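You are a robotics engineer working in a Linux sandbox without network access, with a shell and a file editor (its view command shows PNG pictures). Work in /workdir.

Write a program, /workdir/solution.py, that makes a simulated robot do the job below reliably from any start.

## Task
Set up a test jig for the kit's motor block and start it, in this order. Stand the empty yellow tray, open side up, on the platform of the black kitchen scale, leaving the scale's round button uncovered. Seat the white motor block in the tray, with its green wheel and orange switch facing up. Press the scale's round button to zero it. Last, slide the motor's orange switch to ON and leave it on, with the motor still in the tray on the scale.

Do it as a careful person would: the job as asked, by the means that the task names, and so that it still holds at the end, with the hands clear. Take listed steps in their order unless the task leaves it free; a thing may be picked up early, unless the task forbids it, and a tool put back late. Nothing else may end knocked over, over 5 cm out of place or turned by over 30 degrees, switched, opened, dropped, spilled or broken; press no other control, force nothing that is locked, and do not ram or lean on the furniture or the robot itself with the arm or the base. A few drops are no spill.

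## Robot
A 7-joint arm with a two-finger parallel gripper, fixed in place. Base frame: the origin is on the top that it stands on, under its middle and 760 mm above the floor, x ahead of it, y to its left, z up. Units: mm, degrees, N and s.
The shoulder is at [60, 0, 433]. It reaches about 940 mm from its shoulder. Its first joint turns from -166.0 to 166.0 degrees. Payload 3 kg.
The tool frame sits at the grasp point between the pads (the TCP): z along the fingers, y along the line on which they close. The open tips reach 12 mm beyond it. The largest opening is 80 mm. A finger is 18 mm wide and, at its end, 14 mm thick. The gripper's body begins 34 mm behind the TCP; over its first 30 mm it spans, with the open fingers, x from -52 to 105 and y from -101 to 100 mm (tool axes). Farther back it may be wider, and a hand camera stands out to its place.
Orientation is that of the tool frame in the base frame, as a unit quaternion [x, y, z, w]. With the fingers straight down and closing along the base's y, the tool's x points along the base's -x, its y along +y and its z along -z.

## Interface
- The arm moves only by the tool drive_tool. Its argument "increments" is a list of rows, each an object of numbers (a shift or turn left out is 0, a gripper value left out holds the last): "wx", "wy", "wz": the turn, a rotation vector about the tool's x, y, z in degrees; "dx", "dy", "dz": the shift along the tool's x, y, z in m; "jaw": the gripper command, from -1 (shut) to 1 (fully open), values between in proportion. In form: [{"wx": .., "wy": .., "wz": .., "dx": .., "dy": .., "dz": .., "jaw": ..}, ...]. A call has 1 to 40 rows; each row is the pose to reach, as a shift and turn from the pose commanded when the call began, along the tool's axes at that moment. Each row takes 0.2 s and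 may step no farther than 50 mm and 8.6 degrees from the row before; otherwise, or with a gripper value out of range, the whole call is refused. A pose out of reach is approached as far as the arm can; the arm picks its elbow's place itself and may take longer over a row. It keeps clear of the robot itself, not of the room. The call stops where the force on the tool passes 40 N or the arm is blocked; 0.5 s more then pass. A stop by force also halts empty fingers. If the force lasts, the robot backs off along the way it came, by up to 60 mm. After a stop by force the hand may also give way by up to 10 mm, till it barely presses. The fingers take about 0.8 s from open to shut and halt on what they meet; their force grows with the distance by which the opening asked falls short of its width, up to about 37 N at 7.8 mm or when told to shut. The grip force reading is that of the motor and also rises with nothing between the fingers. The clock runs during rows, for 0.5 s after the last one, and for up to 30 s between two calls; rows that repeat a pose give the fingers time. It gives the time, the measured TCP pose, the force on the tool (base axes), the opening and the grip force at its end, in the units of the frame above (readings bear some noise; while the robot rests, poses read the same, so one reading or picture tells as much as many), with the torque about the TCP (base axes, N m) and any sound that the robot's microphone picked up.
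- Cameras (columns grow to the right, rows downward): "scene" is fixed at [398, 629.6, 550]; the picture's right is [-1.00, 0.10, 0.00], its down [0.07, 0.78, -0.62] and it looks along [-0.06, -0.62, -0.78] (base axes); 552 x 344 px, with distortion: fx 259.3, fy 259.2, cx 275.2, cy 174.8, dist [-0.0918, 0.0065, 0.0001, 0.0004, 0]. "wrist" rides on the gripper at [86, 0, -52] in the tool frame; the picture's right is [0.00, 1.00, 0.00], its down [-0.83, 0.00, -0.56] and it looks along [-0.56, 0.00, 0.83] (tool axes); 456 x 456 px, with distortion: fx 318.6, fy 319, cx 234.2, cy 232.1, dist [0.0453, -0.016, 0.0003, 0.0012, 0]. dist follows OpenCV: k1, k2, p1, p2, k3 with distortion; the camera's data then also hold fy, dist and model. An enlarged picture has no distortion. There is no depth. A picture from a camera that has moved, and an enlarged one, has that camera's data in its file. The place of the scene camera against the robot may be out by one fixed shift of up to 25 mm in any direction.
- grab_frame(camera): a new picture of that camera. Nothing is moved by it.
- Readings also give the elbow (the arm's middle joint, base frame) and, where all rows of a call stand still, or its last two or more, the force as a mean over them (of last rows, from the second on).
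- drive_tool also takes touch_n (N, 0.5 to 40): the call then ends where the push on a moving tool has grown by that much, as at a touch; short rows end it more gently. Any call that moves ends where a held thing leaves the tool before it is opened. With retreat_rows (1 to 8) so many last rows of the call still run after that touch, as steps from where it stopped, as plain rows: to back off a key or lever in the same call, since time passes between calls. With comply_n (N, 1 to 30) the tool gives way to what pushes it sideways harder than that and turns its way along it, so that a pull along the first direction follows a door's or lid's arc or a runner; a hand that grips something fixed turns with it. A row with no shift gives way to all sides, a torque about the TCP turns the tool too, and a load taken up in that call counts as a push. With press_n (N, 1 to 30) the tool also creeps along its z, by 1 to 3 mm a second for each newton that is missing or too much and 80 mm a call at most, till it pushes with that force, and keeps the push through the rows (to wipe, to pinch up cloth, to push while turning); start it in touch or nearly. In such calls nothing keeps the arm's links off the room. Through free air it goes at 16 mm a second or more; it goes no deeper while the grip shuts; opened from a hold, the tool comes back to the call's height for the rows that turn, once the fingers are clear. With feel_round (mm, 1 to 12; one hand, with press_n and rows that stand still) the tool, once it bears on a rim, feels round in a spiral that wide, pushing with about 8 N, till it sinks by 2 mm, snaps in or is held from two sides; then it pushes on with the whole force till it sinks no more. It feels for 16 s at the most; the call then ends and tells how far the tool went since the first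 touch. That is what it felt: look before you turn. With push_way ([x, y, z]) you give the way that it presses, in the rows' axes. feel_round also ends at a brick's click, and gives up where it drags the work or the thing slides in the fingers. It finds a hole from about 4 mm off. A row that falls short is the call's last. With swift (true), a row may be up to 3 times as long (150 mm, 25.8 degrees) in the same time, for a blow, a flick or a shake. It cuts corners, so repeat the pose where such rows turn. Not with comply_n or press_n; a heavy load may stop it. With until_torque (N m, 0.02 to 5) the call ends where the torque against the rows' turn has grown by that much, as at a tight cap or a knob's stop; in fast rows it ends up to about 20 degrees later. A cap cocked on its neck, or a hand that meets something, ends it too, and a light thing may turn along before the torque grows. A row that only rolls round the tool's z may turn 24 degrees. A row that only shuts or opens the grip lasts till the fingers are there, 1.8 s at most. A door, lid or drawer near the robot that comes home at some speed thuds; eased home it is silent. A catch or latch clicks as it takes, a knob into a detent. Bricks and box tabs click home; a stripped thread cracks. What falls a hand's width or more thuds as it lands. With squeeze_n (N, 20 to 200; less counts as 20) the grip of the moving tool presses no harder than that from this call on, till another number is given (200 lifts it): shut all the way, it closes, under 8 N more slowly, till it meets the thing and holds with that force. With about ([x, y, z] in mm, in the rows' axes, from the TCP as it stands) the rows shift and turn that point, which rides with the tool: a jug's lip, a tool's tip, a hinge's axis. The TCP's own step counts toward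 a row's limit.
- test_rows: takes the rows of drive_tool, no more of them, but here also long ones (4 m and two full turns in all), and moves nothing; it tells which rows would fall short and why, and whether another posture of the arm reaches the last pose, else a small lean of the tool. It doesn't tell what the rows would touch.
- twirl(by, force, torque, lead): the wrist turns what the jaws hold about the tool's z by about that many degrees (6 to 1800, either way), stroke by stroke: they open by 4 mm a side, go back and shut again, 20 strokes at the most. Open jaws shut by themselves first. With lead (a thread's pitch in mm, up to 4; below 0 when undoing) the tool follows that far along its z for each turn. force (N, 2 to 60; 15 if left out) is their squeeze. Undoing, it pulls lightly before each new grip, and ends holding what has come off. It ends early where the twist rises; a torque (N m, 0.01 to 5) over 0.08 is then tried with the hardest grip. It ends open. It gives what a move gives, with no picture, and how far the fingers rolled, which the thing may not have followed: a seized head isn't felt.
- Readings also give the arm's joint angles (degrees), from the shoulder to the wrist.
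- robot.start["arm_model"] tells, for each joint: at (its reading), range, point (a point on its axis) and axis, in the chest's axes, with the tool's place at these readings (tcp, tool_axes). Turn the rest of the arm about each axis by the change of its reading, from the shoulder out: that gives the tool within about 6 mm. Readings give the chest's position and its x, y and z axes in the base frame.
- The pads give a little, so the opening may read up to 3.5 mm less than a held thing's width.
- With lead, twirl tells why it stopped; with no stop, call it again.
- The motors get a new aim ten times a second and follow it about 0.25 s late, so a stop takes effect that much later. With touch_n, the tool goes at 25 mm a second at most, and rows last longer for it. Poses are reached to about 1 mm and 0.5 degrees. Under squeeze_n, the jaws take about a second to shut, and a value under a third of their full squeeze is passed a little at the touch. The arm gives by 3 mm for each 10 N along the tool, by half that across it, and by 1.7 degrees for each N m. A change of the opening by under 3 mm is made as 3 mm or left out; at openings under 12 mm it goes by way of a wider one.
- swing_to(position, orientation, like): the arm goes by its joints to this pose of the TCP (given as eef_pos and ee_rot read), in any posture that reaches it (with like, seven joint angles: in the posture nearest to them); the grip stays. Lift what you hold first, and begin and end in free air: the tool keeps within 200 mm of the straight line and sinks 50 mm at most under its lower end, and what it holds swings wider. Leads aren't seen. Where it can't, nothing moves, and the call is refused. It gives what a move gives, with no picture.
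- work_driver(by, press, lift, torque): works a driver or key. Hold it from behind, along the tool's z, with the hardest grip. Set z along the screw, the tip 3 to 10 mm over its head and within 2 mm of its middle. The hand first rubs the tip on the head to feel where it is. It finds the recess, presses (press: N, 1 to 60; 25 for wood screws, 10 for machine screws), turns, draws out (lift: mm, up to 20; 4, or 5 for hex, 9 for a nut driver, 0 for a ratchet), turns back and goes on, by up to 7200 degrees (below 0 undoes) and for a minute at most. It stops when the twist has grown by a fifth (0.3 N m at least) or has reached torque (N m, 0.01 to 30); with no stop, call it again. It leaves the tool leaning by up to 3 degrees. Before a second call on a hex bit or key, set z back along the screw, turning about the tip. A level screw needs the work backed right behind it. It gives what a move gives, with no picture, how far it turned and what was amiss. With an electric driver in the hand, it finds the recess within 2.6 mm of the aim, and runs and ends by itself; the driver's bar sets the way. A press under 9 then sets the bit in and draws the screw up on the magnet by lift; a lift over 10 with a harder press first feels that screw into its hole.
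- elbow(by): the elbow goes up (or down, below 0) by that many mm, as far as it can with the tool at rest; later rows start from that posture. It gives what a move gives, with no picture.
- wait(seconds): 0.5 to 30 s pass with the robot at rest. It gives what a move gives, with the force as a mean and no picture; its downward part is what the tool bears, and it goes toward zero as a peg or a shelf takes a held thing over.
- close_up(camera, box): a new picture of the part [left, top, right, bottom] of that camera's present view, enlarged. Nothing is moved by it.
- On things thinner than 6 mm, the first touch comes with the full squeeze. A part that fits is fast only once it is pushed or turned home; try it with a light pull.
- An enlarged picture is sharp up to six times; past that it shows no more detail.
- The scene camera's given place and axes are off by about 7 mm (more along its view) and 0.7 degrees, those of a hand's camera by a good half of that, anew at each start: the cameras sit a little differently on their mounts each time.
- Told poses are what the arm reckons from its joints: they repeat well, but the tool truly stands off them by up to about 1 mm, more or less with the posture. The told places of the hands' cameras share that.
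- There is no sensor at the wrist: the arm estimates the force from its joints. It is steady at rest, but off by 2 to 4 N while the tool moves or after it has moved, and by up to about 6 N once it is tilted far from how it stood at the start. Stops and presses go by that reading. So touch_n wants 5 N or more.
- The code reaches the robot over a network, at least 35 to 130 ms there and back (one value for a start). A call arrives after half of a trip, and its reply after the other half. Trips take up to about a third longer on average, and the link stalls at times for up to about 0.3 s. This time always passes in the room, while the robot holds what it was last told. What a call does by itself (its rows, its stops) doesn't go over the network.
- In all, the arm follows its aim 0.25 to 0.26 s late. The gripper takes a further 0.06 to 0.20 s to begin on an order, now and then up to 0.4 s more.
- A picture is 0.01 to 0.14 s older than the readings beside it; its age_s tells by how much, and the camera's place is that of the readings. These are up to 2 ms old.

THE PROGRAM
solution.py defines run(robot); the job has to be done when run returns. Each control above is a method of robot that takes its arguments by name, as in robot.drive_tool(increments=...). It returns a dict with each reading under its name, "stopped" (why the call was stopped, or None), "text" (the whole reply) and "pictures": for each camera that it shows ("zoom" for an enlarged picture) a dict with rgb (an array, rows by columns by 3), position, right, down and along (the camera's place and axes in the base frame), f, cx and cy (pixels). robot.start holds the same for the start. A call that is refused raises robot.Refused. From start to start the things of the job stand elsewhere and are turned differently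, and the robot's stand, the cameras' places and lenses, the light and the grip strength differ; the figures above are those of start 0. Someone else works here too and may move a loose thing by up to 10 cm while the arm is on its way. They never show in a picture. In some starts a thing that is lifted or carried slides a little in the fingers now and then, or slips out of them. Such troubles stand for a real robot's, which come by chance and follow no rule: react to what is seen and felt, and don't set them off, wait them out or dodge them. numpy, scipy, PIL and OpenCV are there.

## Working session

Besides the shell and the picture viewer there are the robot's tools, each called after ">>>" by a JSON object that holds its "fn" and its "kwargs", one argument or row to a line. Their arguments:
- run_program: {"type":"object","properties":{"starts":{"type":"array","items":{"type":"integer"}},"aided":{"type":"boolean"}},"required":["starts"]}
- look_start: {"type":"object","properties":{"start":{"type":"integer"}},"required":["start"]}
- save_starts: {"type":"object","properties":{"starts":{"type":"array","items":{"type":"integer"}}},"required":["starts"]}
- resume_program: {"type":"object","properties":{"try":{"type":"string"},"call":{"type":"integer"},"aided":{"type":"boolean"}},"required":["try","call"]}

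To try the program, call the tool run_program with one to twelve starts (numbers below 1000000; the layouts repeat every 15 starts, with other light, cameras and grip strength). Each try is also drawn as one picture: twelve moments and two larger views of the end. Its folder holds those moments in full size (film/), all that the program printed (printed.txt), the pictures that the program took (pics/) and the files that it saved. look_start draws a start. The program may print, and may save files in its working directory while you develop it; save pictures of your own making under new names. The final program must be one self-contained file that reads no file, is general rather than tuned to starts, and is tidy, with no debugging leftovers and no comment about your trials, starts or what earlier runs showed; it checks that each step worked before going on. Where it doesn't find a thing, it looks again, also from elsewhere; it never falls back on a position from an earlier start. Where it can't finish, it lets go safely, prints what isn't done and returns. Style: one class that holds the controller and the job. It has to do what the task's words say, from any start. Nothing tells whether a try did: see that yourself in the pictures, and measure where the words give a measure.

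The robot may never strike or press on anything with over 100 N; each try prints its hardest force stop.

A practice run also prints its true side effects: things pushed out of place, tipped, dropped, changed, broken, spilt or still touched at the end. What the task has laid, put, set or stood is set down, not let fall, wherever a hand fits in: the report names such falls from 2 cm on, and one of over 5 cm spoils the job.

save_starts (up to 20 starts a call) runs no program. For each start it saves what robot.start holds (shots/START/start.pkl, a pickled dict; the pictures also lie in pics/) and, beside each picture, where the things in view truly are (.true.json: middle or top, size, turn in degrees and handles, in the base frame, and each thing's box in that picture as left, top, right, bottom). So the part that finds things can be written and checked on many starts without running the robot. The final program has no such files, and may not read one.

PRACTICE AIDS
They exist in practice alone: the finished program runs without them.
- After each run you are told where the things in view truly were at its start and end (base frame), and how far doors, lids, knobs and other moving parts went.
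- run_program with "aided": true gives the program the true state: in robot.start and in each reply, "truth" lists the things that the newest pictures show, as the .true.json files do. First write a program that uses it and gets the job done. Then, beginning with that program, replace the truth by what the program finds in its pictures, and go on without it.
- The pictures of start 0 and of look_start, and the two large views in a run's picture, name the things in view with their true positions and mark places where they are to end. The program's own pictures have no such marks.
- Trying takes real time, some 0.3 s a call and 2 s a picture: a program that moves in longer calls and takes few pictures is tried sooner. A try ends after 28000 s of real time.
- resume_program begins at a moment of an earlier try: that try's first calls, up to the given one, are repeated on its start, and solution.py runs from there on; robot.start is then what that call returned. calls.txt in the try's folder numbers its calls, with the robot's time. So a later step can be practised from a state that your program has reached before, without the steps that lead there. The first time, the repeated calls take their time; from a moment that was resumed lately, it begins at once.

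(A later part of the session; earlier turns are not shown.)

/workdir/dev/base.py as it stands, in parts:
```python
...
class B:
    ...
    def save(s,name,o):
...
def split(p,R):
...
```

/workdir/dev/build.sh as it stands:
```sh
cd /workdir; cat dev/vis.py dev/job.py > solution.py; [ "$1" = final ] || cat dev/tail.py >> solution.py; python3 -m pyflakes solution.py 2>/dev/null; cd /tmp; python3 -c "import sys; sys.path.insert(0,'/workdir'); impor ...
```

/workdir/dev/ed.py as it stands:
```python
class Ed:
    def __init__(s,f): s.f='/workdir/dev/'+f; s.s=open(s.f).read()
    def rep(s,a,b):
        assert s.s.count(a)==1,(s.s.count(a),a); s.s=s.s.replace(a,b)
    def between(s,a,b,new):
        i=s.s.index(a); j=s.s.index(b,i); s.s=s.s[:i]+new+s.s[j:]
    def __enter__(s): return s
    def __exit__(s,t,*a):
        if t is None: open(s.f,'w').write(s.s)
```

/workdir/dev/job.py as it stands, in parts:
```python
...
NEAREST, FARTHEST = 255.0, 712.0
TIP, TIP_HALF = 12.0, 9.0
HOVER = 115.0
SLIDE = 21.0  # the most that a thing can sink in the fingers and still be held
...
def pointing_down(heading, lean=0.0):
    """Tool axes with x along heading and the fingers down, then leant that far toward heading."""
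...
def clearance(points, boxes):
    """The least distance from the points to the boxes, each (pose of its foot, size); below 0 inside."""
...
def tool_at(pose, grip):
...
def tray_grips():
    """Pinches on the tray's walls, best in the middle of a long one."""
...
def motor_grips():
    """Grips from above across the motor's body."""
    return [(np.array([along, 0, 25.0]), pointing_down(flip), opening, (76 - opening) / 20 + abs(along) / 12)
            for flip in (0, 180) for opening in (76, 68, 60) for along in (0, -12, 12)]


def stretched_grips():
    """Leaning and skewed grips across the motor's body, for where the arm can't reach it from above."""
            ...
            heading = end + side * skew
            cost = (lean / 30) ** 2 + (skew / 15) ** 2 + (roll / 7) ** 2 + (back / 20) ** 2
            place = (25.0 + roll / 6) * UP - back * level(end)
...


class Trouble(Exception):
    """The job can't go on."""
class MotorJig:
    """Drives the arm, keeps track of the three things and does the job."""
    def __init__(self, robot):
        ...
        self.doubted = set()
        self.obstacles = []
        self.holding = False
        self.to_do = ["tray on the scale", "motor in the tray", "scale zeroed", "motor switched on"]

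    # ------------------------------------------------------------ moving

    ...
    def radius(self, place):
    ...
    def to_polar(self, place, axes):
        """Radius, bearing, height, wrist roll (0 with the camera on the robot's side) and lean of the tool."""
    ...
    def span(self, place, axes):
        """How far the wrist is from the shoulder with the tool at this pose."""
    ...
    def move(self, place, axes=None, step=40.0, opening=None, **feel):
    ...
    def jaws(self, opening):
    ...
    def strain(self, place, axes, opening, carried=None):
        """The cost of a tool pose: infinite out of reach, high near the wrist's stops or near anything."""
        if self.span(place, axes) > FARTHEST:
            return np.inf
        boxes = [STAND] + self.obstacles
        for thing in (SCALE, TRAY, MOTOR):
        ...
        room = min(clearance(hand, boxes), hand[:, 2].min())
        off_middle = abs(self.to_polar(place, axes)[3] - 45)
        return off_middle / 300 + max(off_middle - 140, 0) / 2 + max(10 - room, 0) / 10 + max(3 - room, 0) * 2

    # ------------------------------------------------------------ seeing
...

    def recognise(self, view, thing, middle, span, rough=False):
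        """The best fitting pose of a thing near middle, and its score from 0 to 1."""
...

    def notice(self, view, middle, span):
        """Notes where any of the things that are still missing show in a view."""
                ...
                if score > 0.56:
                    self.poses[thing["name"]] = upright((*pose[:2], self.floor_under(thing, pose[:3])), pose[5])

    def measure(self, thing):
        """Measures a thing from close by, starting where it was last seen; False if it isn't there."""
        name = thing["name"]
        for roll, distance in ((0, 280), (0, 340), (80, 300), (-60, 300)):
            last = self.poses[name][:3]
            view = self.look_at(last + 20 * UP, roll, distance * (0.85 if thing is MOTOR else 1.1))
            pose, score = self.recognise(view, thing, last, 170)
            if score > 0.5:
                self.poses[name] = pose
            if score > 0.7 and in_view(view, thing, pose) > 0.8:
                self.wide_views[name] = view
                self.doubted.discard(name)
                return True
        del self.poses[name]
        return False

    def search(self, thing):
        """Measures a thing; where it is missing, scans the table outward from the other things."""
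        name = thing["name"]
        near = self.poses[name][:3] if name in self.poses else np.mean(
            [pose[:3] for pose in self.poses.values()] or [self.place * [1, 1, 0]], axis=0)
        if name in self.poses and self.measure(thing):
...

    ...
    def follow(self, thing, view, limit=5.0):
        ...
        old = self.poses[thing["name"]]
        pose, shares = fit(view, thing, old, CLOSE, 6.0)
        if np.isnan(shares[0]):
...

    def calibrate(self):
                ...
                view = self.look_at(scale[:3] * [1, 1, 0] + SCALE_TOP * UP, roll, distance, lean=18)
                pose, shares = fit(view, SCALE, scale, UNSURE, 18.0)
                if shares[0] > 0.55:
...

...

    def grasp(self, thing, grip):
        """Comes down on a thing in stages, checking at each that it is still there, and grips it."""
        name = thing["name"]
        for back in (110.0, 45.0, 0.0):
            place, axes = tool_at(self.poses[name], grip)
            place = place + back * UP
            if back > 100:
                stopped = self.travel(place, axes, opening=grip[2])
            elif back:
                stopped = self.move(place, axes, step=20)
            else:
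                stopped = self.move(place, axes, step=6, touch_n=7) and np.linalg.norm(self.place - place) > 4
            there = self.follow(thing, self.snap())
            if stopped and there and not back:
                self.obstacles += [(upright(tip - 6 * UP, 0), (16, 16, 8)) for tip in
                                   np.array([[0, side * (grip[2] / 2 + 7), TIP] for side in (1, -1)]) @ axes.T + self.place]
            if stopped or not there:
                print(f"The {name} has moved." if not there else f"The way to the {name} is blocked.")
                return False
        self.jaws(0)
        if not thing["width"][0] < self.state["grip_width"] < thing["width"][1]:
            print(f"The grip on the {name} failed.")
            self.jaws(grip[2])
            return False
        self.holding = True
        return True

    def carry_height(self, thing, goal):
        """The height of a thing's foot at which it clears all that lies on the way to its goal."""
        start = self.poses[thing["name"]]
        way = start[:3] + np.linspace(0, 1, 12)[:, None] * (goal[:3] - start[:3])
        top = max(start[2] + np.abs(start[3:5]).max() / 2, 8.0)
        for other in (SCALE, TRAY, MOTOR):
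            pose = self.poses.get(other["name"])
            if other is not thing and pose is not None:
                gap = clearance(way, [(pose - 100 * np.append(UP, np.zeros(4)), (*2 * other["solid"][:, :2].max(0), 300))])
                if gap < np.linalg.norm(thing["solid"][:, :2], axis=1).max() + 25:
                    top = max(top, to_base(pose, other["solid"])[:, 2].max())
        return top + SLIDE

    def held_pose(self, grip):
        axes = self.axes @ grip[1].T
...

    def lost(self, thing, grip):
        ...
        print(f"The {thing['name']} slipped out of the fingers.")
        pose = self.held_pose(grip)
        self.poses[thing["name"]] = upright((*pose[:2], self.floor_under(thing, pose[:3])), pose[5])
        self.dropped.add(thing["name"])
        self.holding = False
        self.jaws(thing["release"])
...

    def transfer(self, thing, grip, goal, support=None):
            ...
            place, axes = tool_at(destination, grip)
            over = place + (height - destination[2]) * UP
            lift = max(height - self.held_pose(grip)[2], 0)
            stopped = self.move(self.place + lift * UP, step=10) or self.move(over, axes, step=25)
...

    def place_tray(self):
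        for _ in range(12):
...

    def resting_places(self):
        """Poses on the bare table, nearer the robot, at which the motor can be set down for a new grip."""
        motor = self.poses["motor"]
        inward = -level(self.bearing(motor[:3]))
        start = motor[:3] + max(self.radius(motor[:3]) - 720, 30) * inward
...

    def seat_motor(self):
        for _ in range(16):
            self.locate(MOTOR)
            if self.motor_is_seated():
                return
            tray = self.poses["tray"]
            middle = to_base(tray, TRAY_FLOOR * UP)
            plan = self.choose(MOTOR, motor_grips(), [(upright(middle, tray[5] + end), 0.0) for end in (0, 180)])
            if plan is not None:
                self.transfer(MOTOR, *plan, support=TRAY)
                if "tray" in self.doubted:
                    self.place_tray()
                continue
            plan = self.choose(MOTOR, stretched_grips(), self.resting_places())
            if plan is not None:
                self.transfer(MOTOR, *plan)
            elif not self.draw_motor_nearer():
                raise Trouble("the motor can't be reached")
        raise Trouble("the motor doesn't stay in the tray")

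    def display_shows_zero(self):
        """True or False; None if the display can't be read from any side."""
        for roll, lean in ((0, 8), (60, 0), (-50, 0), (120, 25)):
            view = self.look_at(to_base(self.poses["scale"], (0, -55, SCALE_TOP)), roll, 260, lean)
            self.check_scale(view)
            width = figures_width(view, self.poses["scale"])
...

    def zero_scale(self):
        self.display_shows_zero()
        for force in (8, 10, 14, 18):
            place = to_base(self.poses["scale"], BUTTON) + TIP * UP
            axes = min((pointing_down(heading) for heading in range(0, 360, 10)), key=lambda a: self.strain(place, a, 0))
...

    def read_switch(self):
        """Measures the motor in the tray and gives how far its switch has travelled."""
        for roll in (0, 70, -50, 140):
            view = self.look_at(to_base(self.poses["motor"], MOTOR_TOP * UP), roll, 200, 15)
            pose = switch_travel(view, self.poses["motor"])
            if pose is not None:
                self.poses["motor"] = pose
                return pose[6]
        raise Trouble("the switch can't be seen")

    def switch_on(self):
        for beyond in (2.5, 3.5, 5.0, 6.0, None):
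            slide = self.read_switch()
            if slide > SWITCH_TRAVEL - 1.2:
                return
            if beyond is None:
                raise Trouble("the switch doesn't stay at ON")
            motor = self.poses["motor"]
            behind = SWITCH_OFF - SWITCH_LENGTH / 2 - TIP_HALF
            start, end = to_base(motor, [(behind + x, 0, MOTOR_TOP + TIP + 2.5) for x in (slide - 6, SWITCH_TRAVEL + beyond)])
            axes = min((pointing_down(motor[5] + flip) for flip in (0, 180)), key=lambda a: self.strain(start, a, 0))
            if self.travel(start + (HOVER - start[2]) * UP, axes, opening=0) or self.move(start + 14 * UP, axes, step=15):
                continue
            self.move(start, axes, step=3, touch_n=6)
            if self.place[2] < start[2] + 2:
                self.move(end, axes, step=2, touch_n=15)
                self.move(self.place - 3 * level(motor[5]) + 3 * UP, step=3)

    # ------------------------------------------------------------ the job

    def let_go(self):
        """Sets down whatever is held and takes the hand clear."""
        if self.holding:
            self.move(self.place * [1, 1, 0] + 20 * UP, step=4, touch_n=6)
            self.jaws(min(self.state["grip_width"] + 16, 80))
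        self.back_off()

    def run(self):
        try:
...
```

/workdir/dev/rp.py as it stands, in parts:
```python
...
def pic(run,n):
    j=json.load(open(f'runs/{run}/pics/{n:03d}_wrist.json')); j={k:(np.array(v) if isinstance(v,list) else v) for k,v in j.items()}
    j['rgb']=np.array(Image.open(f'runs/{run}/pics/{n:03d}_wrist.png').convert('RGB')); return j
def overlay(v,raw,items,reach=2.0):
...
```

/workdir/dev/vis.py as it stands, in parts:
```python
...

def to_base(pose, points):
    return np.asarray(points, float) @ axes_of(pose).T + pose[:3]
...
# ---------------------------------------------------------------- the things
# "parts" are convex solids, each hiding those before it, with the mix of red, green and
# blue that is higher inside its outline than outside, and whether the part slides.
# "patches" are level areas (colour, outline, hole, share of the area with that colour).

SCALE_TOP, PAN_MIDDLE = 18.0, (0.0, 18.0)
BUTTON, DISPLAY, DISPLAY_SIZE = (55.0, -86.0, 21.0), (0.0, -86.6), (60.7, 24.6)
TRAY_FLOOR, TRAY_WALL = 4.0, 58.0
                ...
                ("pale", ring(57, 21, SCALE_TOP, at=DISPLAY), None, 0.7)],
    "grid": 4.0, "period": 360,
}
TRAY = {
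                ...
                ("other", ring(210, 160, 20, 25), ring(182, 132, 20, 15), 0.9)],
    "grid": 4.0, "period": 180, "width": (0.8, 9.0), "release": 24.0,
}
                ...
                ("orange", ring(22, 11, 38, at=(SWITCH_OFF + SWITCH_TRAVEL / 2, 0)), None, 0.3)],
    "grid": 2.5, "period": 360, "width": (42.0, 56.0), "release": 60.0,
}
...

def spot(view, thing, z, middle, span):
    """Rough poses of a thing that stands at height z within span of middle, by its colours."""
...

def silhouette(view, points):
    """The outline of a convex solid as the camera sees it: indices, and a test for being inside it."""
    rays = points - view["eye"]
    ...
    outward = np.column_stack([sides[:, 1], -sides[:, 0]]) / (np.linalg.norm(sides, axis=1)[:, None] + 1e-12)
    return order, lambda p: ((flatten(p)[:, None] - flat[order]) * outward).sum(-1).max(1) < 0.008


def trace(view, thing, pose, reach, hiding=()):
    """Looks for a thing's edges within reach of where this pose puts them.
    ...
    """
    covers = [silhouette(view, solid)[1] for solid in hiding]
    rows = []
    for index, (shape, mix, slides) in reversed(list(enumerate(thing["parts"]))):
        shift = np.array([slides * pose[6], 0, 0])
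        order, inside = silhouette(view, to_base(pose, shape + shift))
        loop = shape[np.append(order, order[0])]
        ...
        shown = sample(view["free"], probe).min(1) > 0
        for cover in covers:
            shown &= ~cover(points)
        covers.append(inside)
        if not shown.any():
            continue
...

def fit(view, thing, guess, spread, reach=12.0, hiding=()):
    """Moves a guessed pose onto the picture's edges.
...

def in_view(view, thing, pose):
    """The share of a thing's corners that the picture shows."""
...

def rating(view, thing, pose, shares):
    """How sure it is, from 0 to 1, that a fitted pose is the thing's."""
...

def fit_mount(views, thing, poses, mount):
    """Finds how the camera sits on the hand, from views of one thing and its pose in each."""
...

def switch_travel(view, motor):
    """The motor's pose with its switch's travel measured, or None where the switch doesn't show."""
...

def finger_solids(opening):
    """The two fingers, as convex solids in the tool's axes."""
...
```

View /tmp/m.png

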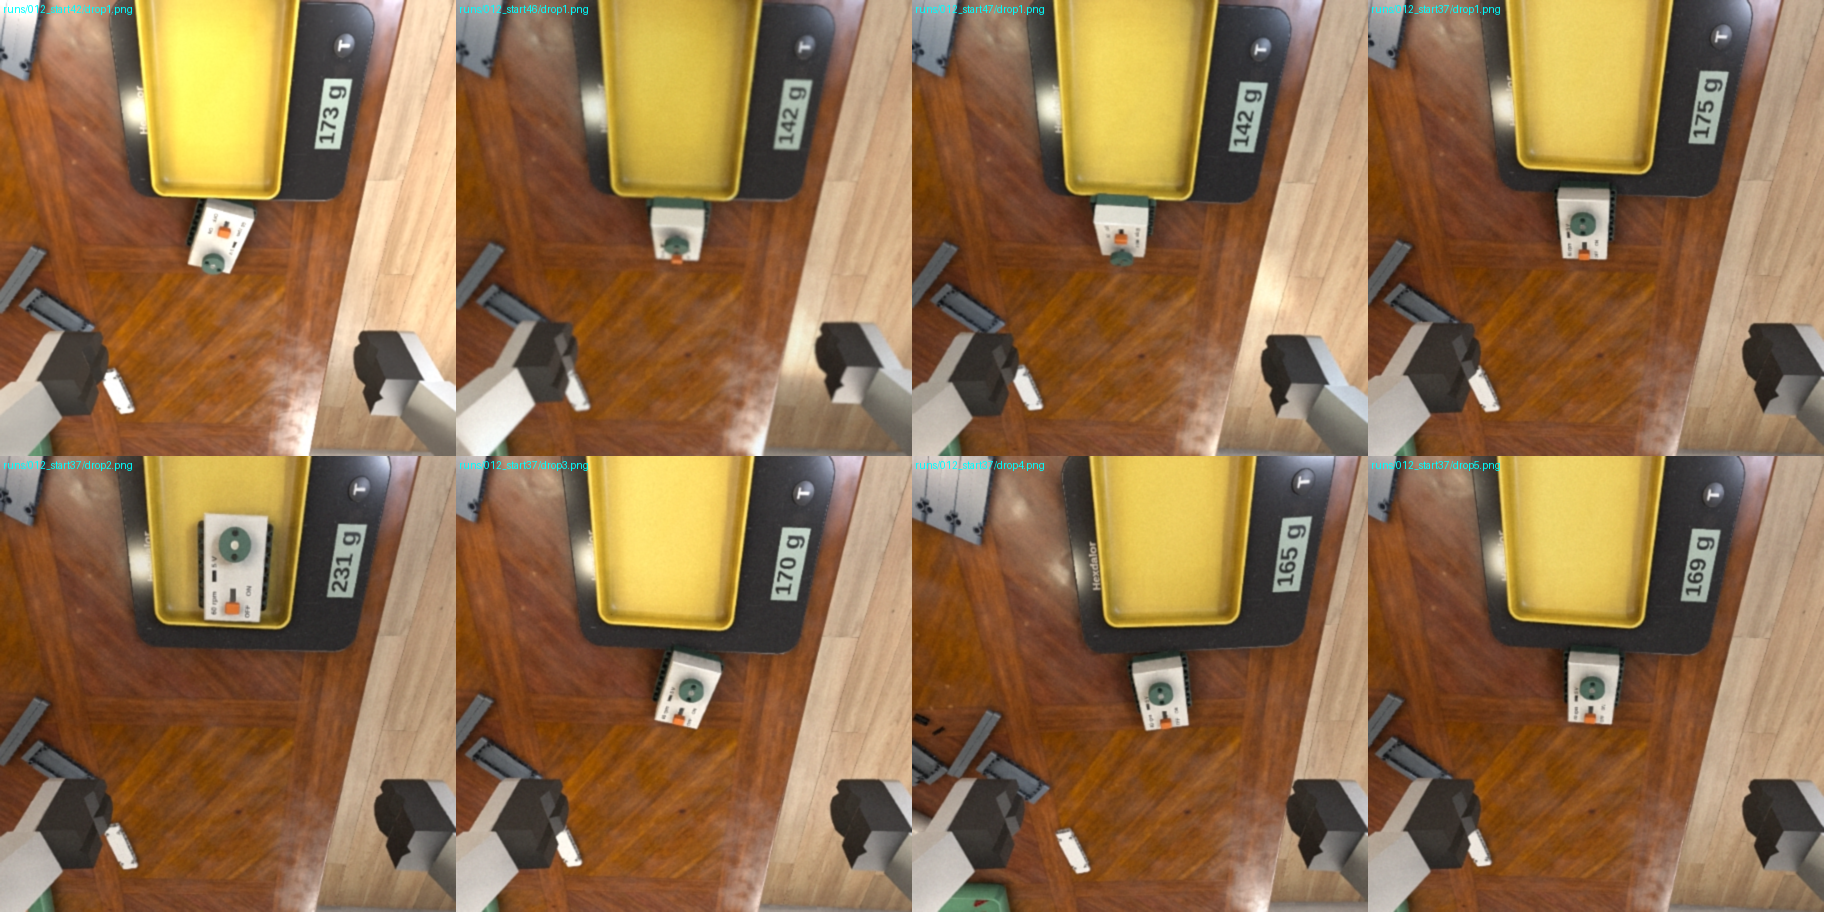

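```bash
cd /workdir; cp dev/vis.py dev/vis_v1.py; cp dev/job.py dev/job_v1.py; python3 - <<'E'
import sys; sys.path.insert(0,'dev')
from ed import Ed
with Ed('vis.py') as e:
    e.rep('''def to_base(pose, points):''','''def tilt_of(pose):
    return np.degrees(np.arccos(np.clip(axes_of(pose)[2, 2], -1, 1)))


def to_base(pose, points):''')
    e.rep('''# "patches" are level areas (colour, outline, hole, share of the area with that colour).
''','''# "patches" are level areas (colour, outline, hole, share of the area with that colour).
# "tilts" are the rolls and pitches near which a fallen thing may come to rest.
# "width" bounds the opening with the thing in the grip; "release" is the opening that frees it.
''')
    e.rep('''    "grid": 4.0, "period": 360,
''','''    "tilts": [],
    "grid": 4.0, "period": 360,
''')
    e.rep('''    "grid": 4.0, "period": 180,''','''    "tilts": [(0, 0), (15, 0), (-15, 0), (0, 15), (0, -15)],
    "grid": 4.0, "period": 180,''')
    e.rep('''    "grid": 2.5,''','''    "tilts": [(0, 0)] + [(side * roll, side * pitch) for side in (1, -1)
                         for roll, pitch in ((0, 20), (0, 40), (0, 60), (0, 88), (20, 0), (40, 0), (20, 25), (-20, 25))],
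    "grid": 2.5,''')
    e.between('def spot(','def silhouette','''def spot(view, thing, stance, span, count):
    """Rough poses of a thing by its colours, with the height and tilt of stance and within span of it."""
    step = thing["grid"]
    rim = int(np.abs(thing["solid"][:, :2]).max() * 1.8 / step)
    ticks = np.arange(-int(span / step) - rim, int(span / step) + rim + 1) * step
    xs, ys = np.meshgrid(stance[0] + ticks, stance[1] + ticks)
    yaws = np.arange(0, thing["period"], 10)
    turns = np.array([axes_of(np.append(stance[:5], yaw)) for yaw in yaws])
    ray = stance[:3] - view["eye"]
    facing = turns[:, :, 2] @ ray < -0.25 * np.linalg.norm(ray)
    score = (facing[:, None, None] & (np.hypot(xs - stance[0], ys - stance[1]) <= span)).astype(np.float32)
    for colour, outline, hole, share in thing["patches"]:
        height = (outline @ turns[0, 2]).mean()
        pixels = project(view, np.stack([xs, ys, np.full_like(xs, stance[2] + height)], -1))
        seen = sample(view["free"], pixels).astype(np.float32)
        fitting = colours(sample(view["rgb"], pixels))[colour] * seen + 0.5 * share * (1 - seen)
        for k in np.flatnonzero(facing):
            kernel = np.zeros((2 * rim + 1, 2 * rim + 1), np.float32)
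            for shape, value in ((outline, 1), (hole, 0)):
                if shape is not None:
                    corners = shape @ turns[k].T
                    corners = (corners - np.outer(corners[:, 2] - height, ray / ray[2]))[:, :2] / step + rim
                    cv2.fillConvexPoly(kernel, np.round(corners * 16).astype(np.int32), value, shift=4)
            mean = cv2.filter2D(fitting.astype(np.float32), -1, kernel / max(kernel.sum(), 1))
            score[k] *= 0.1 + 0.9 * np.minimum(mean / share, 1.0 + 0.1 * mean)
    found = []
    while len(found) < count and score.max() > 0.3:
        k, row, column = np.unravel_index(score.argmax(), score.shape)
        found.append(np.array([xs[row, column], ys[row, column], *stance[2:5], yaws[k], 0.0]))
        alike = np.abs(wrap((yaws - yaws[k]) * 360 / thing["period"])) <= 30
        score[alike] *= np.hypot(xs - xs[row, column], ys - ys[row, column]) > 7 * step
    return found


''')
    e.rep("def trace(view, thing, pose, reach, hiding=()):","def trace(view, thing, pose, reach):")
    e.rep('''    covers = [silhouette(view, solid)[1] for solid in hiding]
    rows = []
''','''    covers, rows = [], []
''')
    e.between('def fit(view','def in_view','''def fit(views, thing, guess, spread, reach):
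    """Moves a guessed pose onto the edges in the views.

    Gives the pose and, for each part, the share of its outline that fits (nan if it doesn't show).
    """
    def residuals(p):
        return np.concatenate([misfit(view, p, e) for view, e in zip(views, traced)])

    pose = guess.copy()
    for now in np.append(np.geomspace(reach, 2.0, 6), 2.0):
        traced = [trace(view, thing, pose, now) for view in views]
        edges = np.vstack(traced)
        if len(edges) < 12:
            return guess.copy(), np.full(len(thing["parts"]), np.nan)
        pose = settle(residuals, edges[:, 10], np.maximum(0.6 * now * edges[:, 11], 1.2), pose, guess, spread)
    good = edges[:, 10] * (np.abs(residuals(pose)) < np.maximum(1.3 * edges[:, 11], 1.3))
    shares = [good[edges[:, 4] == k] for k in range(len(thing["parts"]))]
    return pose, np.array([s.mean() if len(s) >= 8 else np.nan for s in shares])


def fit_switch(views, motor, spread):
    """Fits the motor with its switch wherever that stands."""
    tries = [fit(views, MOTOR, np.append(motor[:6], slide), np.append(spread[:6], 4.0), 4.0)
             for slide in np.linspace(0, SWITCH_TRAVEL, 4)]
    return max(tries, key=lambda tried: np.nan_to_num(tried[1][2]))


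''')
    e.between('def rating(','def fit_mount','''def match(views, thing, guess, spread):
    """Fits a rough pose; gives the result and how sure it is, from 0 to 1, that it is the thing's."""
    pose, shares = fit(views, thing, guess, spread, 14.0)
    if thing is MOTOR and shares[0] > 0.5 and shares[1] > 0.4 and not shares[2] > 0.85:
        pose, shares = fit_switch(views, pose, spread)
    shares = np.nan_to_num(shares)
    return pose, (shares.mean() + shares.min()) / 2 * min(1.0, 0.4 + 0.75 * in_view(views[0], thing, pose))


''')
    e.between('def switch_travel','def finger_solids','')
with Ed('job.py') as e:
    e.between('    def recognise(','    def notice','''    def rested(self, thing, pose, eye):
        """The pose moved along the line of sight till the thing's lowest corner is on what lies under it."""
        corners = to_base(pose, thing["solid"])
        lowest = corners[corners[:, 2] < corners[:, 2].min() + 1].mean(0)
        ray = pose[:3] - eye
        return np.append(pose[:3] + (self.floor_under(thing, lowest) - lowest[2]) * ray / ray[2], pose[3:])

    def recognise(self, view, thing, middle, span, rough=False):
        """The best fitting pose of a thing near middle, and its score from 0 to 1."""
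        if thing is SCALE and "tray" in self.poses and self.poses["tray"][2] > SCALE_TOP / 2:
            view = dict(view)
            mask_out(view, to_base(self.poses["tray"], TRAY["solid"]), 4)
        if rough or not self.calibrated:
            kinds = [((0, 0), UNSURE, 6, 0.0)]
        else:
            kinds = [((0, 0), RESTING, 6, 0.0)] + [(tilt, TILTED, 2, 0.12) for tilt in thing["tilts"]]
        best, best_score = None, 0.0
        for tilt, spread, count, doubt in kinds:
            stance = self.rested(thing, np.array([*middle, *tilt, 0.0, 0.0]), middle + UP)
            for guess in spot(view, thing, stance, span, count):
                pose, score = match([view], thing, self.rested(thing, guess, view["eye"]), spread)
                if score - doubt > best_score:
                    best, best_score = pose, score - doubt
                if best_score > 0.85:
                    return best, best_score
        return best, best_score

''')
    e.between('    def measure(','    def search','''    def measure(self, thing):
        """Measures a thing from close by, starting where it was last seen; False if it isn't there."""
        name = thing["name"]
        for roll, distance in ((0, 280), (0, 340), (90, 300), (175, 300), (-70, 300)):
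            last = self.poses[name][:3]
            distance *= 0.85 if thing is MOTOR else 1.1
            view = self.look_at(last + 20 * UP, roll, distance)
            pose, score = self.recognise(view, thing, last, 170)
            if score > 0.5 and tilt_of(pose) > 3:
                second = self.look_at(pose[:3] + 20 * UP, roll + (70 if roll < 120 else -70), distance)
                pose, score = match([view, second], thing, pose, TILTED)
            if score > 0.5:
                self.poses[name] = pose
            if score > 0.7 and in_view(view, thing, pose) > 0.8:
                self.wide_views[name] = view
                self.doubted.discard(name)
                return True
        del self.poses[name]
        return False

''')
    e.rep("fit(view, thing, old, CLOSE, 6.0)","fit([view], thing, old, CLOSE, 6.0)")
    e.rep("fit(view, SCALE, scale, UNSURE, 18.0)","fit([view], SCALE, scale, UNSURE, 18.0)")
E
bash dev/build.sh final; cat dev/rp.py; grep calibrate runs/012_start*/log.txt; grep -n '^ *recognise view motor\|slipp' runs/012_start46/log.txt | head -12 | cut -c1-200; ls runs/012_start4{2,6,7}/pics/*wrist.png | sed 's/.*start//; s/.pics.//; s/_wrist.png//' | tr '\n' ' '
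```

```text
import sys,json; sys.path.insert(0,'/workdir'); sys.path.insert(0,'/workdir/dev')
import os; os.chdir('/tmp')
from solution import *
os.chdir('/workdir')
from PIL import Image
from mont import mont
np.set_printoptions(linewidth=220,suppress=True,precision=2)
def pic(run,n):
    j=json.load(open(f'runs/{run}/pics/{n:03d}_wrist.json')); j={k:(np.array(v) if isinstance(v,list) else v) for k,v in j.items()}
    j['rgb']=np.array(Image.open(f'runs/{run}/pics/{n:03d}_wrist.png').convert('RGB')); return j
def overlay(v,raw,items,reach=2.0):
    im=raw.copy(); im[v['free']==0]//=2
    for th,pose in items:
        for e in trace(v,th,pose,reach):
            ok=e[10]>0.5 and abs(e[9])<max(1.3*e[11],1.3)
            cv2.circle(im,tuple(e[5:7].round().astype(int).tolist()),1,(0,255,0) if ok else (255,0,255),-1)
    return im
runs/012_start37/log.txt:calibrate -> None [-2.6  5.9  4.1 -0.1 -0.2 -0.2  0.2]
runs/012_start42/log.txt:calibrate -> None [ 0.5  2.3 -1.7  0.1  0.2 -0.2 -0.4]
runs/012_start46/log.txt:calibrate -> None [-1.9  3.8 -5.1  0.1 -0.1  0.  -0.1]
runs/012_start47/log.txt:calibrate -> None [ 1.8 -0.1 -3.4 -0.1 -0.1 -0.2  0. ]
3:recognise view motor [503.4 325.6   0. ] 400 rough=True -> ([608.6  -2.8   0.8   0.1   0.  163.6  -0. ],0.16) 
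5:recognise view motor [503.4 325.6   0. ] 650 rough=True -> ([451.5 557.2  -2.9   0.    0.3 244.4   0. ],0.31) 
18:recognise view motor [368.1 300.1   0. ] 330 rough=True -> ([466.4 123.8 -11.9  -0.2  -0.4 201.5  -0. ],0.08) 
21:recognise view motor [604.5 530.3   0. ] 330 rough=True -> ([447.5 545.2   0.3   0.1   0.8 244.    0. ],1.00) 
24: recognise view motor [447.5 545.2   0. ] 170 -> ([447.6 544.7   0.2  -0.    0.  244.3  -0. ],1.00) 
60:  recognise view motor [447.6 544.7   0.2] 170 -> ([447.8 544.3   0.2  -0.    0.  244.3   0. ],1.00) 
84:  recognise view motor [405.5 361.1  22.4] 170 -> ([452.8 418.4   0.   -0.   -0.  360.2   0. ],0.24) 
87:  recognise view motor [405.5 361.1  22.4] 170 -> ([451.6 415.3  -0.   -0.   -0.  314.1   0. ],0.10) 
90:  recognise view motor [405.5 361.1  22.4] 170 -> ([454.1 404.6  20.   -2.8 -32.2 221.3   0. ],0.24) 
93:  recognise view motor [405.5 361.1  22.4] 170 -> ([455.9 401.1  22.8  -0.8 -36.2 225.1   0. ],0.57) 
97: recognise view motor [357.3 310.7   0. ] 330 rough=True -> ([474.7 396.7 -10.4  -0.    0.3  99.9   0. ],0.17) 
100: recognise view motor [585.4 549.2   0. ] 330 rough=True -> ([460.8 407.9   2.7  -0.    0.  223.7  -0. ],0.12) 
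42000 42003 42005 42008 42011 42013 42016 42018 42020 42025 42033 42035 42038 42040 42043 42046 42048 42050 42062 42064 42066 42069 42072 42074 42079 42082 42085 42087 42090 42093 42095 42098 42100 42103 42105 42108 42110 42113 42116 42118 42121 46000 46003 46005 46008 46011 46013 46016 46018 46020 46023 46025 46030 46036 46039 46041 46043 46046 46057 46059 46061 46064 46067 46069 46072 46074 46077 46080 46082 46085 46087 46092 46095 46097 46100 46102 46105 46107 46112 46114 46117 47000 47003 47005 47008 47011 47013 47016 47018 47022 47024 47026 47029 47034 47042 47044 47047 47049 47051 47062 47065 47067 47069 47081 47083 47085 47088 47090 47093 47097 47100 47103 47105 47108 47110 47113 47115 47118 47120 47125 47127 47130 47132 47137 47141 47145 
```

```bash
cd /workdir; cat > dev/tt.py <<'E'
from rp import *
import time,re
def rig(run,scale,tray):
    m=MotorJig.__new__(MotorJig); m.calibrated=True
    l=[x for x in open(f'runs/{run}/log.txt') if x.startswith('calibrate')][0]
    m.mount=np.array(l.split('[')[1].strip(']\n ').split(),float)
    m.poses={'scale':upright((*scale,0),225),'tray':upright((*tray,18),225)}
    return m
def view(m,run,n):
    p=pic(run,n); v=make_view(p,m.mount)
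    cam=np.array([p['right'],p['down'],p['along']]); A=cam.T@np.array([[0,1,0],[-.83,0,-.56],[-.56,0,.83]]); pl=p['position']-A@[86,0,-52]
    for s in finger_solids(80): mask_out(v,s@A.T+pl,6)
    return v,p['rgb']
if __name__=='__main__':
  ims=[]
  for run,sc,tr,ns,mid in (('012_start42',(332,304),(345,291),(64,66,69,72),(380,330,22)),('012_start46',(368,339),(380,327),(59,61,64,67),(405,361,22)),('012_start47',(332,304),(345,291),(65,67,69,81),(380,330,22))):
    m=rig(run,sc,tr); vs=[]; best=(None,0)
    for n in ns:
        v,raw=view(m,run,n); t=time.time(); p,s=m.recognise(v,MOTOR,np.array(mid,float),170)
        print(run,n,p,round(s,2),'mid',to_base(p,(0,0,16)) if p is not None else None,round(time.time()-t,1)); vs.append(v)
        if s>best[1]: best=(p,s)
        ims.append(overlay(v,raw,[(MOTOR,p)]) if p is not None else raw)
    p,s=match([vs[1],vs[2]],MOTOR,best[0],TILTED); print('  two',p,s,to_base(p,(0,0,16)))
  Image.fromarray(np.vstack([np.hstack([i[40:340,60:400] for i in ims[k:k+4]]) for k in (0,4,8)])).save('/tmp/m.png')
E
python3 dev/tt.py
```

```text
012_start42 64 [427.79 374.55  11.67  -3.85  13.04  28.38   8.2 ] 0.76 mid [430.45 377.21  27.22] 6.3
012_start42 66 [437.25 385.06  -0.05   0.     0.    25.86  12.42] 0.74 mid [437.25 385.06  15.95] 6.7
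012_start42 69 [427.78 374.97  10.54  -4.1   12.92  28.28   8.42] 0.74 mid [430.38 377.67  26.09] 6.3
012_start42 72 [427.35 374.27  11.75  -3.75  13.19  28.45   8.21] 0.85 mid [430.06 376.92  27.3 ] 6.9
  two [427.73 374.52  11.16  -4.06  13.15  28.42   8.22] 0.814197995454546 [430.38 377.25  26.71]
012_start46 59 [453.27 422.2    0.01   0.    -0.   350.77   0.  ] 0.27 mid [453.27 422.2   16.01] 5.7
012_start46 61 [450.07 402.85  26.76 -12.5  -26.92 225.51  -2.77] 0.26 mid [457.49 405.47  40.69] 5.6
012_start46 64 [455.04 401.02  24.66   0.7  -36.41 223.83   0.12] 0.59 mid [461.75 407.73  37.53] 5.7
012_start46 67 [454.84 400.74  24.08  -0.76 -36.43 224.89   1.3 ] 0.57 mid [461.72 407.29  36.96] 6.3
  two [454.94 400.6   25.35   0.37 -36.62 224.31   0.27] 0.500476655146601 [461.69 407.34  38.19]
012_start47 65 None 0.0 mid None 2.9
012_start47 67 None 0.0 mid None 2.8
012_start47 69 None 0.0 mid None 2.0
012_start47 81 [420.46 354.82  27.     0.56  39.12  44.2    8.74] 0.77 mid [427.81 361.74  39.41] 5.6
  two [420.46 354.82  27.     0.56  39.12  44.2    8.74] 0.0 [427.81 361.74  39.41]
```

View /tmp/m.png

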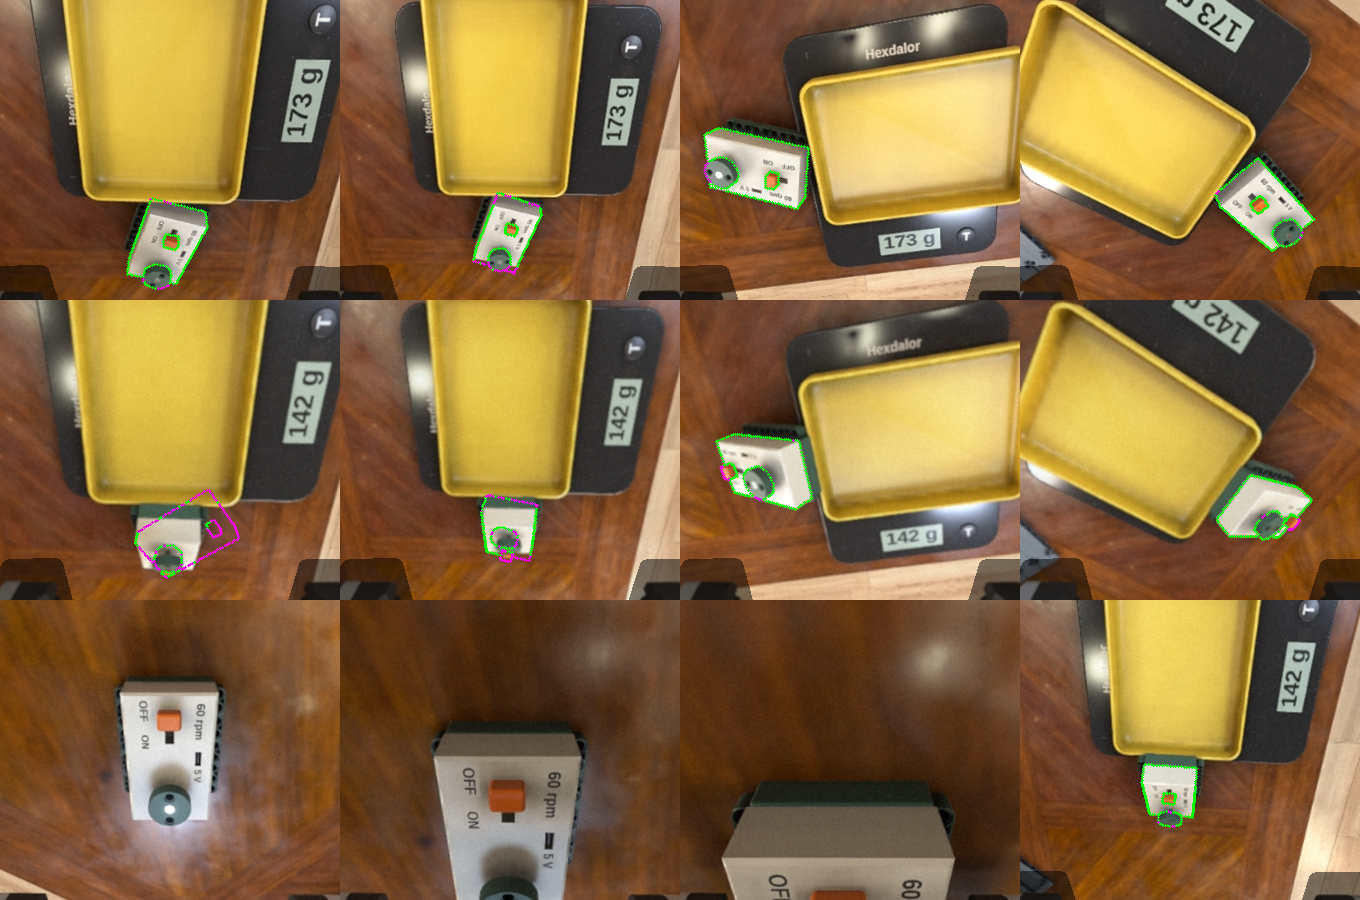

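```bash
cd /workdir; python3 - <<'E'
import sys; sys.path.insert(0,'dev')
from ed import Ed
with Ed('vis.py') as e:
    e.rep('''    """The outline of a convex solid as the camera sees it: indices, and a test for being inside it."""''',
          '''    """The outline of a convex solid as the camera sees it: indices, and how far points look to lie outside it."""''')
    e.rep(".sum(-1).max(1) < 0.008\n",".sum(-1).max(1)\n")
    e.rep('''    covers, rows = [], []
''','''    covers, rows = [], []
    off_body = silhouette(view, to_base(pose, thing["parts"][0][0]))[1]
''')
    e.rep("order, inside = silhouette","order, outside = silhouette")
    e.rep('''        for cover in covers:
            shown &= ~cover(points)
        covers.append(inside)
''','''        if index > 0:
            shown &= off_body(points) < -0.006
        for cover in covers:
            shown &= cover(points) > 0.008
        covers.append(outside)
''')
    e.rep('''# "parts" are convex solids, each hiding those before it, with the mix of red, green and
# blue that is higher inside its outline than outside, and whether the part slides.''',
'''# "parts" are convex solids: the body and what stands out against it. Each has the mix of red,
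# green and blue that is higher inside its outline than outside, and tells whether it slides.''')
    e.rep("if len(s) >= 8 else","if len(s) >= 6 else")
with Ed('job.py') as e:
    e.rep("(tilt, TILTED, 2, 0.12)","(tilt, TILTED, 2, 0.06)")
    e.rep('''            if score > 0.5 and tilt_of(pose) > 3:
                second = self.look_at(pose[:3] + 20 * UP, roll + (70 if roll < 120 else -70), distance)
                pose, score = match([view, second], thing, pose, TILTED)
''','''            if score > 0.4 and thing["tilts"] and (score < 0.85 or tilt_of(pose) > 3 or name in self.dropped):
                views = [view, self.look_at(pose[:3] + 20 * UP, roll + (70 if roll < 120 else -70), distance)]
                pose, score = match(views, thing, pose, TILTED)
                if tilt_of(pose) < 3 and abs(pose[2] - self.floor_under(thing, pose[:3])) < 4:
                    pose, score = match(views, thing, self.flat(thing, pose), RESTING)
''')
    e.rep('''    def rested(self''','''    def flat(self, thing, pose):
        return np.array([*pose[:2], self.floor_under(thing, pose[:3]), 0.0, 0.0, *pose[5:]])

    def rested(self''')
    e.rep('''self.poses[thing["name"]] = upright((*pose[:2], self.floor_under(thing, pose[:3])), pose[5])

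    def measure''','''self.poses[thing["name"]] = self.flat(thing, pose)

    def measure''')
    e.rep('''        pose = self.held_pose(grip)
        self.poses[thing["name"]] = upright((*pose[:2], self.floor_under(thing, pose[:3])), pose[5])
        self.dropped.add(thing["name"])
''','''        self.poses[thing["name"]] = self.flat(thing, self.held_pose(grip))
        self.dropped.add(thing["name"])
''')
    # strain: lean and poses that could not be reached
    e.rep('''        if self.span(place, axes) > FARTHEST:
            return np.inf
        boxes''','''        radius, bearing, _, roll, *lean = self.to_polar(place, axes)
        if self.span(place, axes) > FARTHEST or np.hypot(*lean) > 52:
            return np.inf
        boxes''')
    e.rep('''        off_middle = abs(self.to_polar(place, axes)[3] - 45)
        return off_middle / 300 + max(off_middle - 140, 0) / 2 + max(10 - room, 0) / 10 + max(3 - room, 0) * 2
''','''        outward = np.degrees(np.arcsin(axes[:, 2] @ level(bearing)))
        failures = sum(np.linalg.norm(place - p) < 25 and np.trace(axes.T @ a) > 2.9 for p, a in self.missed)
        return (abs(roll - 45) / 300 + max(abs(roll - 45) - 140, 0) / 2
                + (np.hypot(*lean) / 42) ** 2 + max(outward - (radius - 280) / 8, 0) / 2
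                + max(10 - room, 0) / 10 + max(3 - room, 0) * 2 + 3 * failures)
''')
    e.rep('''        self.obstacles = []
        self.holding = False
        self.to_do''','''        self.obstacles = []
        self.missed = []
        self.spare_place = None
        self.holding = False
        self.to_do''')
    e.rep("cost = (lean / 30) ** 2 + (skew / 15) ** 2","cost = (skew / 15) ** 2")
    e.rep('''    return [(np.array([along, 0, 25.0]), pointing_down(flip), opening, (76 - opening) / 20 + abs(along) / 12)
            for flip in (0, 180) for opening in (76, 68, 60) for along in (0, -12, 12)]
''','''    return [(np.array([along, 0, z]), pointing_down(flip), opening, (76 - opening) / 20 + abs(along) / 12 + (z - 25) / 3)
            for flip, opening, along, z in itertools.product((0, 180), (76, 68, 60), (0, -12, 12), (25.0, 37.0))]
''')
    e.between('    def grasp(','    def held_pose','''    def grasp(self, thing, grip):
        """Comes down on a thing in stages, checking at each that it is still there, and grips it."""
        name = thing["name"]
        across = axes_of(self.poses[name])[:, 1]
        for back in (110.0, 45.0, 0.0):
            target, axes = tool_at(self.poses[name], grip)
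            place = target + back * (UP - across[2] * across)
            if back > 100:
                stopped = self.travel(place, axes, opening=grip[2])
            elif back:
                stopped = self.move(place, axes, step=20)
            else:
                stopped = self.move(place, axes, step=6, touch_n=7) and np.linalg.norm(self.place - place) > 4
            if not self.follow(thing, self.snap()):
                print(f"The {name} isn't where it was.")
                return False
            if stopped:
                print(f"The way to the {name} is blocked.")
                self.missed.append((target, axes))
                if not back:
                    tips = np.array([[0, side * (grip[2] / 2 + 7), TIP] for side in (1, -1)]) @ axes.T + self.place
                    self.obstacles += [(upright(tip - 6 * UP, 0), (16, 16, 8)) for tip in tips]
                return False
        self.jaws(0)
        if not thing["width"][0] < self.state["grip_width"] < thing["width"][1]:
            print(f"The grip on the {name} failed.")
            self.missed.append((target, axes))
            self.jaws(grip[2])
            return False
        self.holding = True
        return True

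    def carry_height(self, thing, goal):
        """The height at which a thing's lowest point clears all that lies on the way to its goal."""
        start = self.poses[thing["name"]]
        way = start[:3] + np.linspace(0, 1, 12)[:, None] * (goal[:3] - start[:3])
        top = 8.0
        for other in (SCALE, TRAY, MOTOR):
            pose = self.poses.get(other["name"])
            if other is not thing and pose is not None:
                column = (upright(pose[:3] - 100 * UP, pose[5]), (*2 * other["solid"][:, :2].max(0), 300))
                if clearance(way, [column]) < np.linalg.norm(thing["solid"][:, :2], axis=1).max() + 25:
                    top = max(top, to_base(pose, other["solid"])[:, 2].max())
        return top + SLIDE

''')
    e.rep("lift = max(height - self.held_pose(grip)[2], 0)","lift = max(height - to_base(self.held_pose(grip), thing[\"solid\"])[:, 2].min(), 0)")
    e.rep("over = place + (height - destination[2]) * UP","over = place + (height - to_base(destination, thing[\"solid\"])[:, 2].min()) * UP")
    e.rep('''                self.obstacles = []
                self.back_off()''','''                self.obstacles, self.missed = [], []
                self.back_off()''')
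    e.between('    def place_tray(','    def resting_places','''    def check_tray(self):
        """Measures the tray and tells whether it stands on the scale as it should."""
        if "scale" in self.doubted:
            self.locate(SCALE)
        if self.locate(TRAY)[2] > TRAY_FLOOR:
            self.check_scale(self.wide_views["tray"])
        return self.tray_is_placed()

    def place_tray(self):
        for _ in range(12):
            if self.check_tray():
                return
            tray, scale = self.poses["tray"], self.poses["scale"]
            middle = to_base(scale, (*PAN_MIDDLE, SCALE_TOP))
            plan = self.choose(TRAY, tray_grips(), [(upright(middle, scale[5] + end), 0.0) for end in (0, 180)])
            if plan is None:
                raise Trouble("the tray can't be reached")
            if self.spare_place is None:
                self.spare_place = tray[:3] * [1, 1, 0]
            self.transfer(TRAY, *plan, support=SCALE)
        raise Trouble("the tray doesn't stay on the scale")

''')
    e.rep('''        """Poses on the bare table, nearer the robot, at which the motor can be set down for a new grip."""
        motor = self.poses["motor"]
''','''        """Poses on the bare table, in easy reach, at which the motor can be set down for a while."""
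        motor = self.poses["motor"]
        if self.radius(motor[:3]) < 700:
            return [(upright(self.spare_place, motor[5] + aside), abs(aside) / 90) for aside in (0, -45, 45, -90, 90, 180)]
''')
    e.between('    def seat_motor(','    def display_shows_zero','''    def seat_motor(self):
        """Where a slip has upset the tray, the motor is first moved clear of it and the tray set right."""
        for _ in range(20):
            if "motor" in self.dropped or "tray" in self.doubted:
                self.check_tray()
            motor, tray = self.locate(MOTOR), self.poses["tray"]
            if self.tray_is_placed():
                if self.motor_is_seated():
                    return
                middle = to_base(tray, TRAY_FLOOR * UP)
                plan = self.choose(MOTOR, motor_grips(), [(upright(middle, tray[5] + end), 0.0) for end in (0, 180)])
                if plan is not None:
                    self.transfer(MOTOR, *plan, support=TRAY)
                    continue
            elif clearance(to_base(motor, MOTOR["solid"]) * [1, 1, 0] + tray[2] * UP, [(tray, (170, 120, 28))]) > 15:
                self.place_tray()
                continue
            plan = self.choose(MOTOR, motor_grips() + stretched_grips(), self.resting_places())
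            if plan is not None:
                self.transfer(MOTOR, *plan)
            elif self.radius(motor[:3]) < 700 or not self.draw_motor_nearer():
                raise Trouble("the motor can't be reached")
        raise Trouble("the motor doesn't stay in the tray")

''')
    e.rep('''    def zero_scale(self):
''','''    def zero_scale(self):
        """A fall can jolt the switch over, so this first makes sure that the motor is off."""
        self.set_switch(0.0)
''')
    e.between('    def read_switch(','    # ------------------------------------------------------------ the job','''    def read_switch(self):
        """Measures the motor in the tray and gives how far its switch has travelled."""
        for roll in (0, 70, -50, 140):
            view = self.look_at(to_base(self.poses["motor"], MOTOR_TOP * UP), roll, 200, 15)
            pose, shares = fit_switch([view], self.poses["motor"], RESTING)
            if np.nan_to_num(shares).min() > 0.55:
                self.poses["motor"] = pose
                return pose[6]
            self.locate(MOTOR)
        raise Trouble("the switch can't be seen")

    def set_switch(self, wanted):
        """Slides the switch to ON with the shut fingers, or back to OFF with one finger between it and the wheel."""
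        way, opening, twist, front, gap = (1, 0, 0, TIP_HALF, 6) if wanted else (-1, 80, 90, -40, 3)
        for beyond in (2.5, 3.5, 5.0, 6.0, None):
            slide = self.read_switch()
            if abs(slide - wanted) < (1.2 if wanted else 2.5):
                return
            if beyond is None:
                raise Trouble("the switch doesn't stay where it is pushed")
            motor = self.poses["motor"]
            start, end = to_base(motor, [(SWITCH_OFF + x - way * (SWITCH_LENGTH / 2 + front), 0, MOTOR_TOP + TIP + 2.5)
                                         for x in (slide - way * gap, wanted + way * beyond)])
            axes = min((pointing_down(motor[5] + twist + flip) for flip in (0, 180)),
                       key=lambda a: self.strain(start, a, opening))
            if self.travel(start + (HOVER - start[2]) * UP, axes, opening) or self.move(start + 16 * UP, axes, step=15):
                continue
            self.move(start, axes, step=3, touch_n=6)
            if self.place[2] < start[2] + 2:
                self.move(end, axes, step=2, touch_n=15)
                self.move(self.place - 3 * way * level(motor[5]) + 3 * UP, step=3)

    def switch_on(self):
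        self.set_switch(SWITCH_TRAVEL)
        if not (self.check_tray() and self.motor_is_seated()):
            raise Trouble("the jig has come out of place")

''')
E
bash dev/build.sh final; sed -i 's/(65,67,69,81)/(81,83,85,88)/' dev/tt.py; python3 dev/tt.py; sed -i 's/int(abs(self.robot.start\[.pictures.\]\[.wrist.\]\[.f.\])\*1000)/int(self.robot.start["pictures"]["wrist"]["rgb"].sum())/; s/v\[.rgb.\]\[...,::-1\]/v["rgb"][...,::-1].astype(np.uint8)/; s/NDROP=5/NDROP=3/' dev/drop.py; grep -n 'rng=\|imwrite' dev/drop.py
```

```text
012_start42 64 [427.74 374.5   11.94  -3.77  12.93  28.38   8.16] 0.92 mid [430.39 377.13  27.5 ] 0.9
012_start42 66 [427.19 373.99  12.13  -3.81  13.15  28.46   8.06] 0.92 mid [429.88 376.65  27.68] 1.3
012_start42 69 [427.78 374.95  10.59  -4.1   12.93  28.29   8.42] 0.94 mid [430.39 377.65  26.15] 0.8
012_start42 72 [427.32 374.29  12.03  -3.79  13.09  28.45   8.15] 0.93 mid [430.   376.94  27.58] 0.7
  two [427.77 374.55  11.21  -4.03  12.93  28.35   8.42] 0.9864064387235596 [430.38 377.24  26.77]
012_start46 59 [458.52 413.96  16.95   1.93 -35.3  158.76  -0.  ] 0.37 mid [467.33 411.11  30.  ] 5.4
012_start46 61 [463.73 386.    24.19  17.76 -22.68 190.03   0.  ] 0.26 mid [468.66 391.83  38.25] 5.8
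012_start46 64 [455.12 401.71  23.45   0.74 -36.1  223.59   0.  ] 0.89 mid [461.81 408.36  36.38] 0.6
012_start46 67 [454.6  400.69  24.48  -0.86 -36.5  224.9    1.22] 0.88 mid [461.51 407.24  37.34] 3.5
  two [454.94 400.58  25.4    0.38 -36.63 224.32   0.46] 0.7232689210950081 [461.69 407.32  38.24]
012_start47 81 [420.44 354.8   27.11   0.53  39.08  44.28   8.68] 0.81 mid [427.77 361.74  39.53] 5.6
012_start47 83 [443.56 365.84  43.86   0.26  77.23 207.04   0.  ] 0.35 mid [429.63 358.81  47.4 ] 4.9
012_start47 85 [421.57 360.29   5.41  -7.24  15.48 223.14   0.01] 0.34 mid [419.86 355.92  20.7 ] 5.4
012_start47 88 [421.88 355.82  24.96  -0.53  38.67  43.9   10.14] 0.85 mid [428.98 362.86  37.46] 5.9
  two [421.15 355.02  26.4    0.54  38.59  44.45  10.14] 0.3270025839793282 [428.38 361.9   38.91]
7:    rng=np.random.default_rng(int(self.robot.start["pictures"]["wrist"]["rgb"].sum())+_k[0]+SEED)
23:    cv2.imwrite('drop%d.png'%_k[0],v["rgb"][...,::-1].astype(np.uint8))
```

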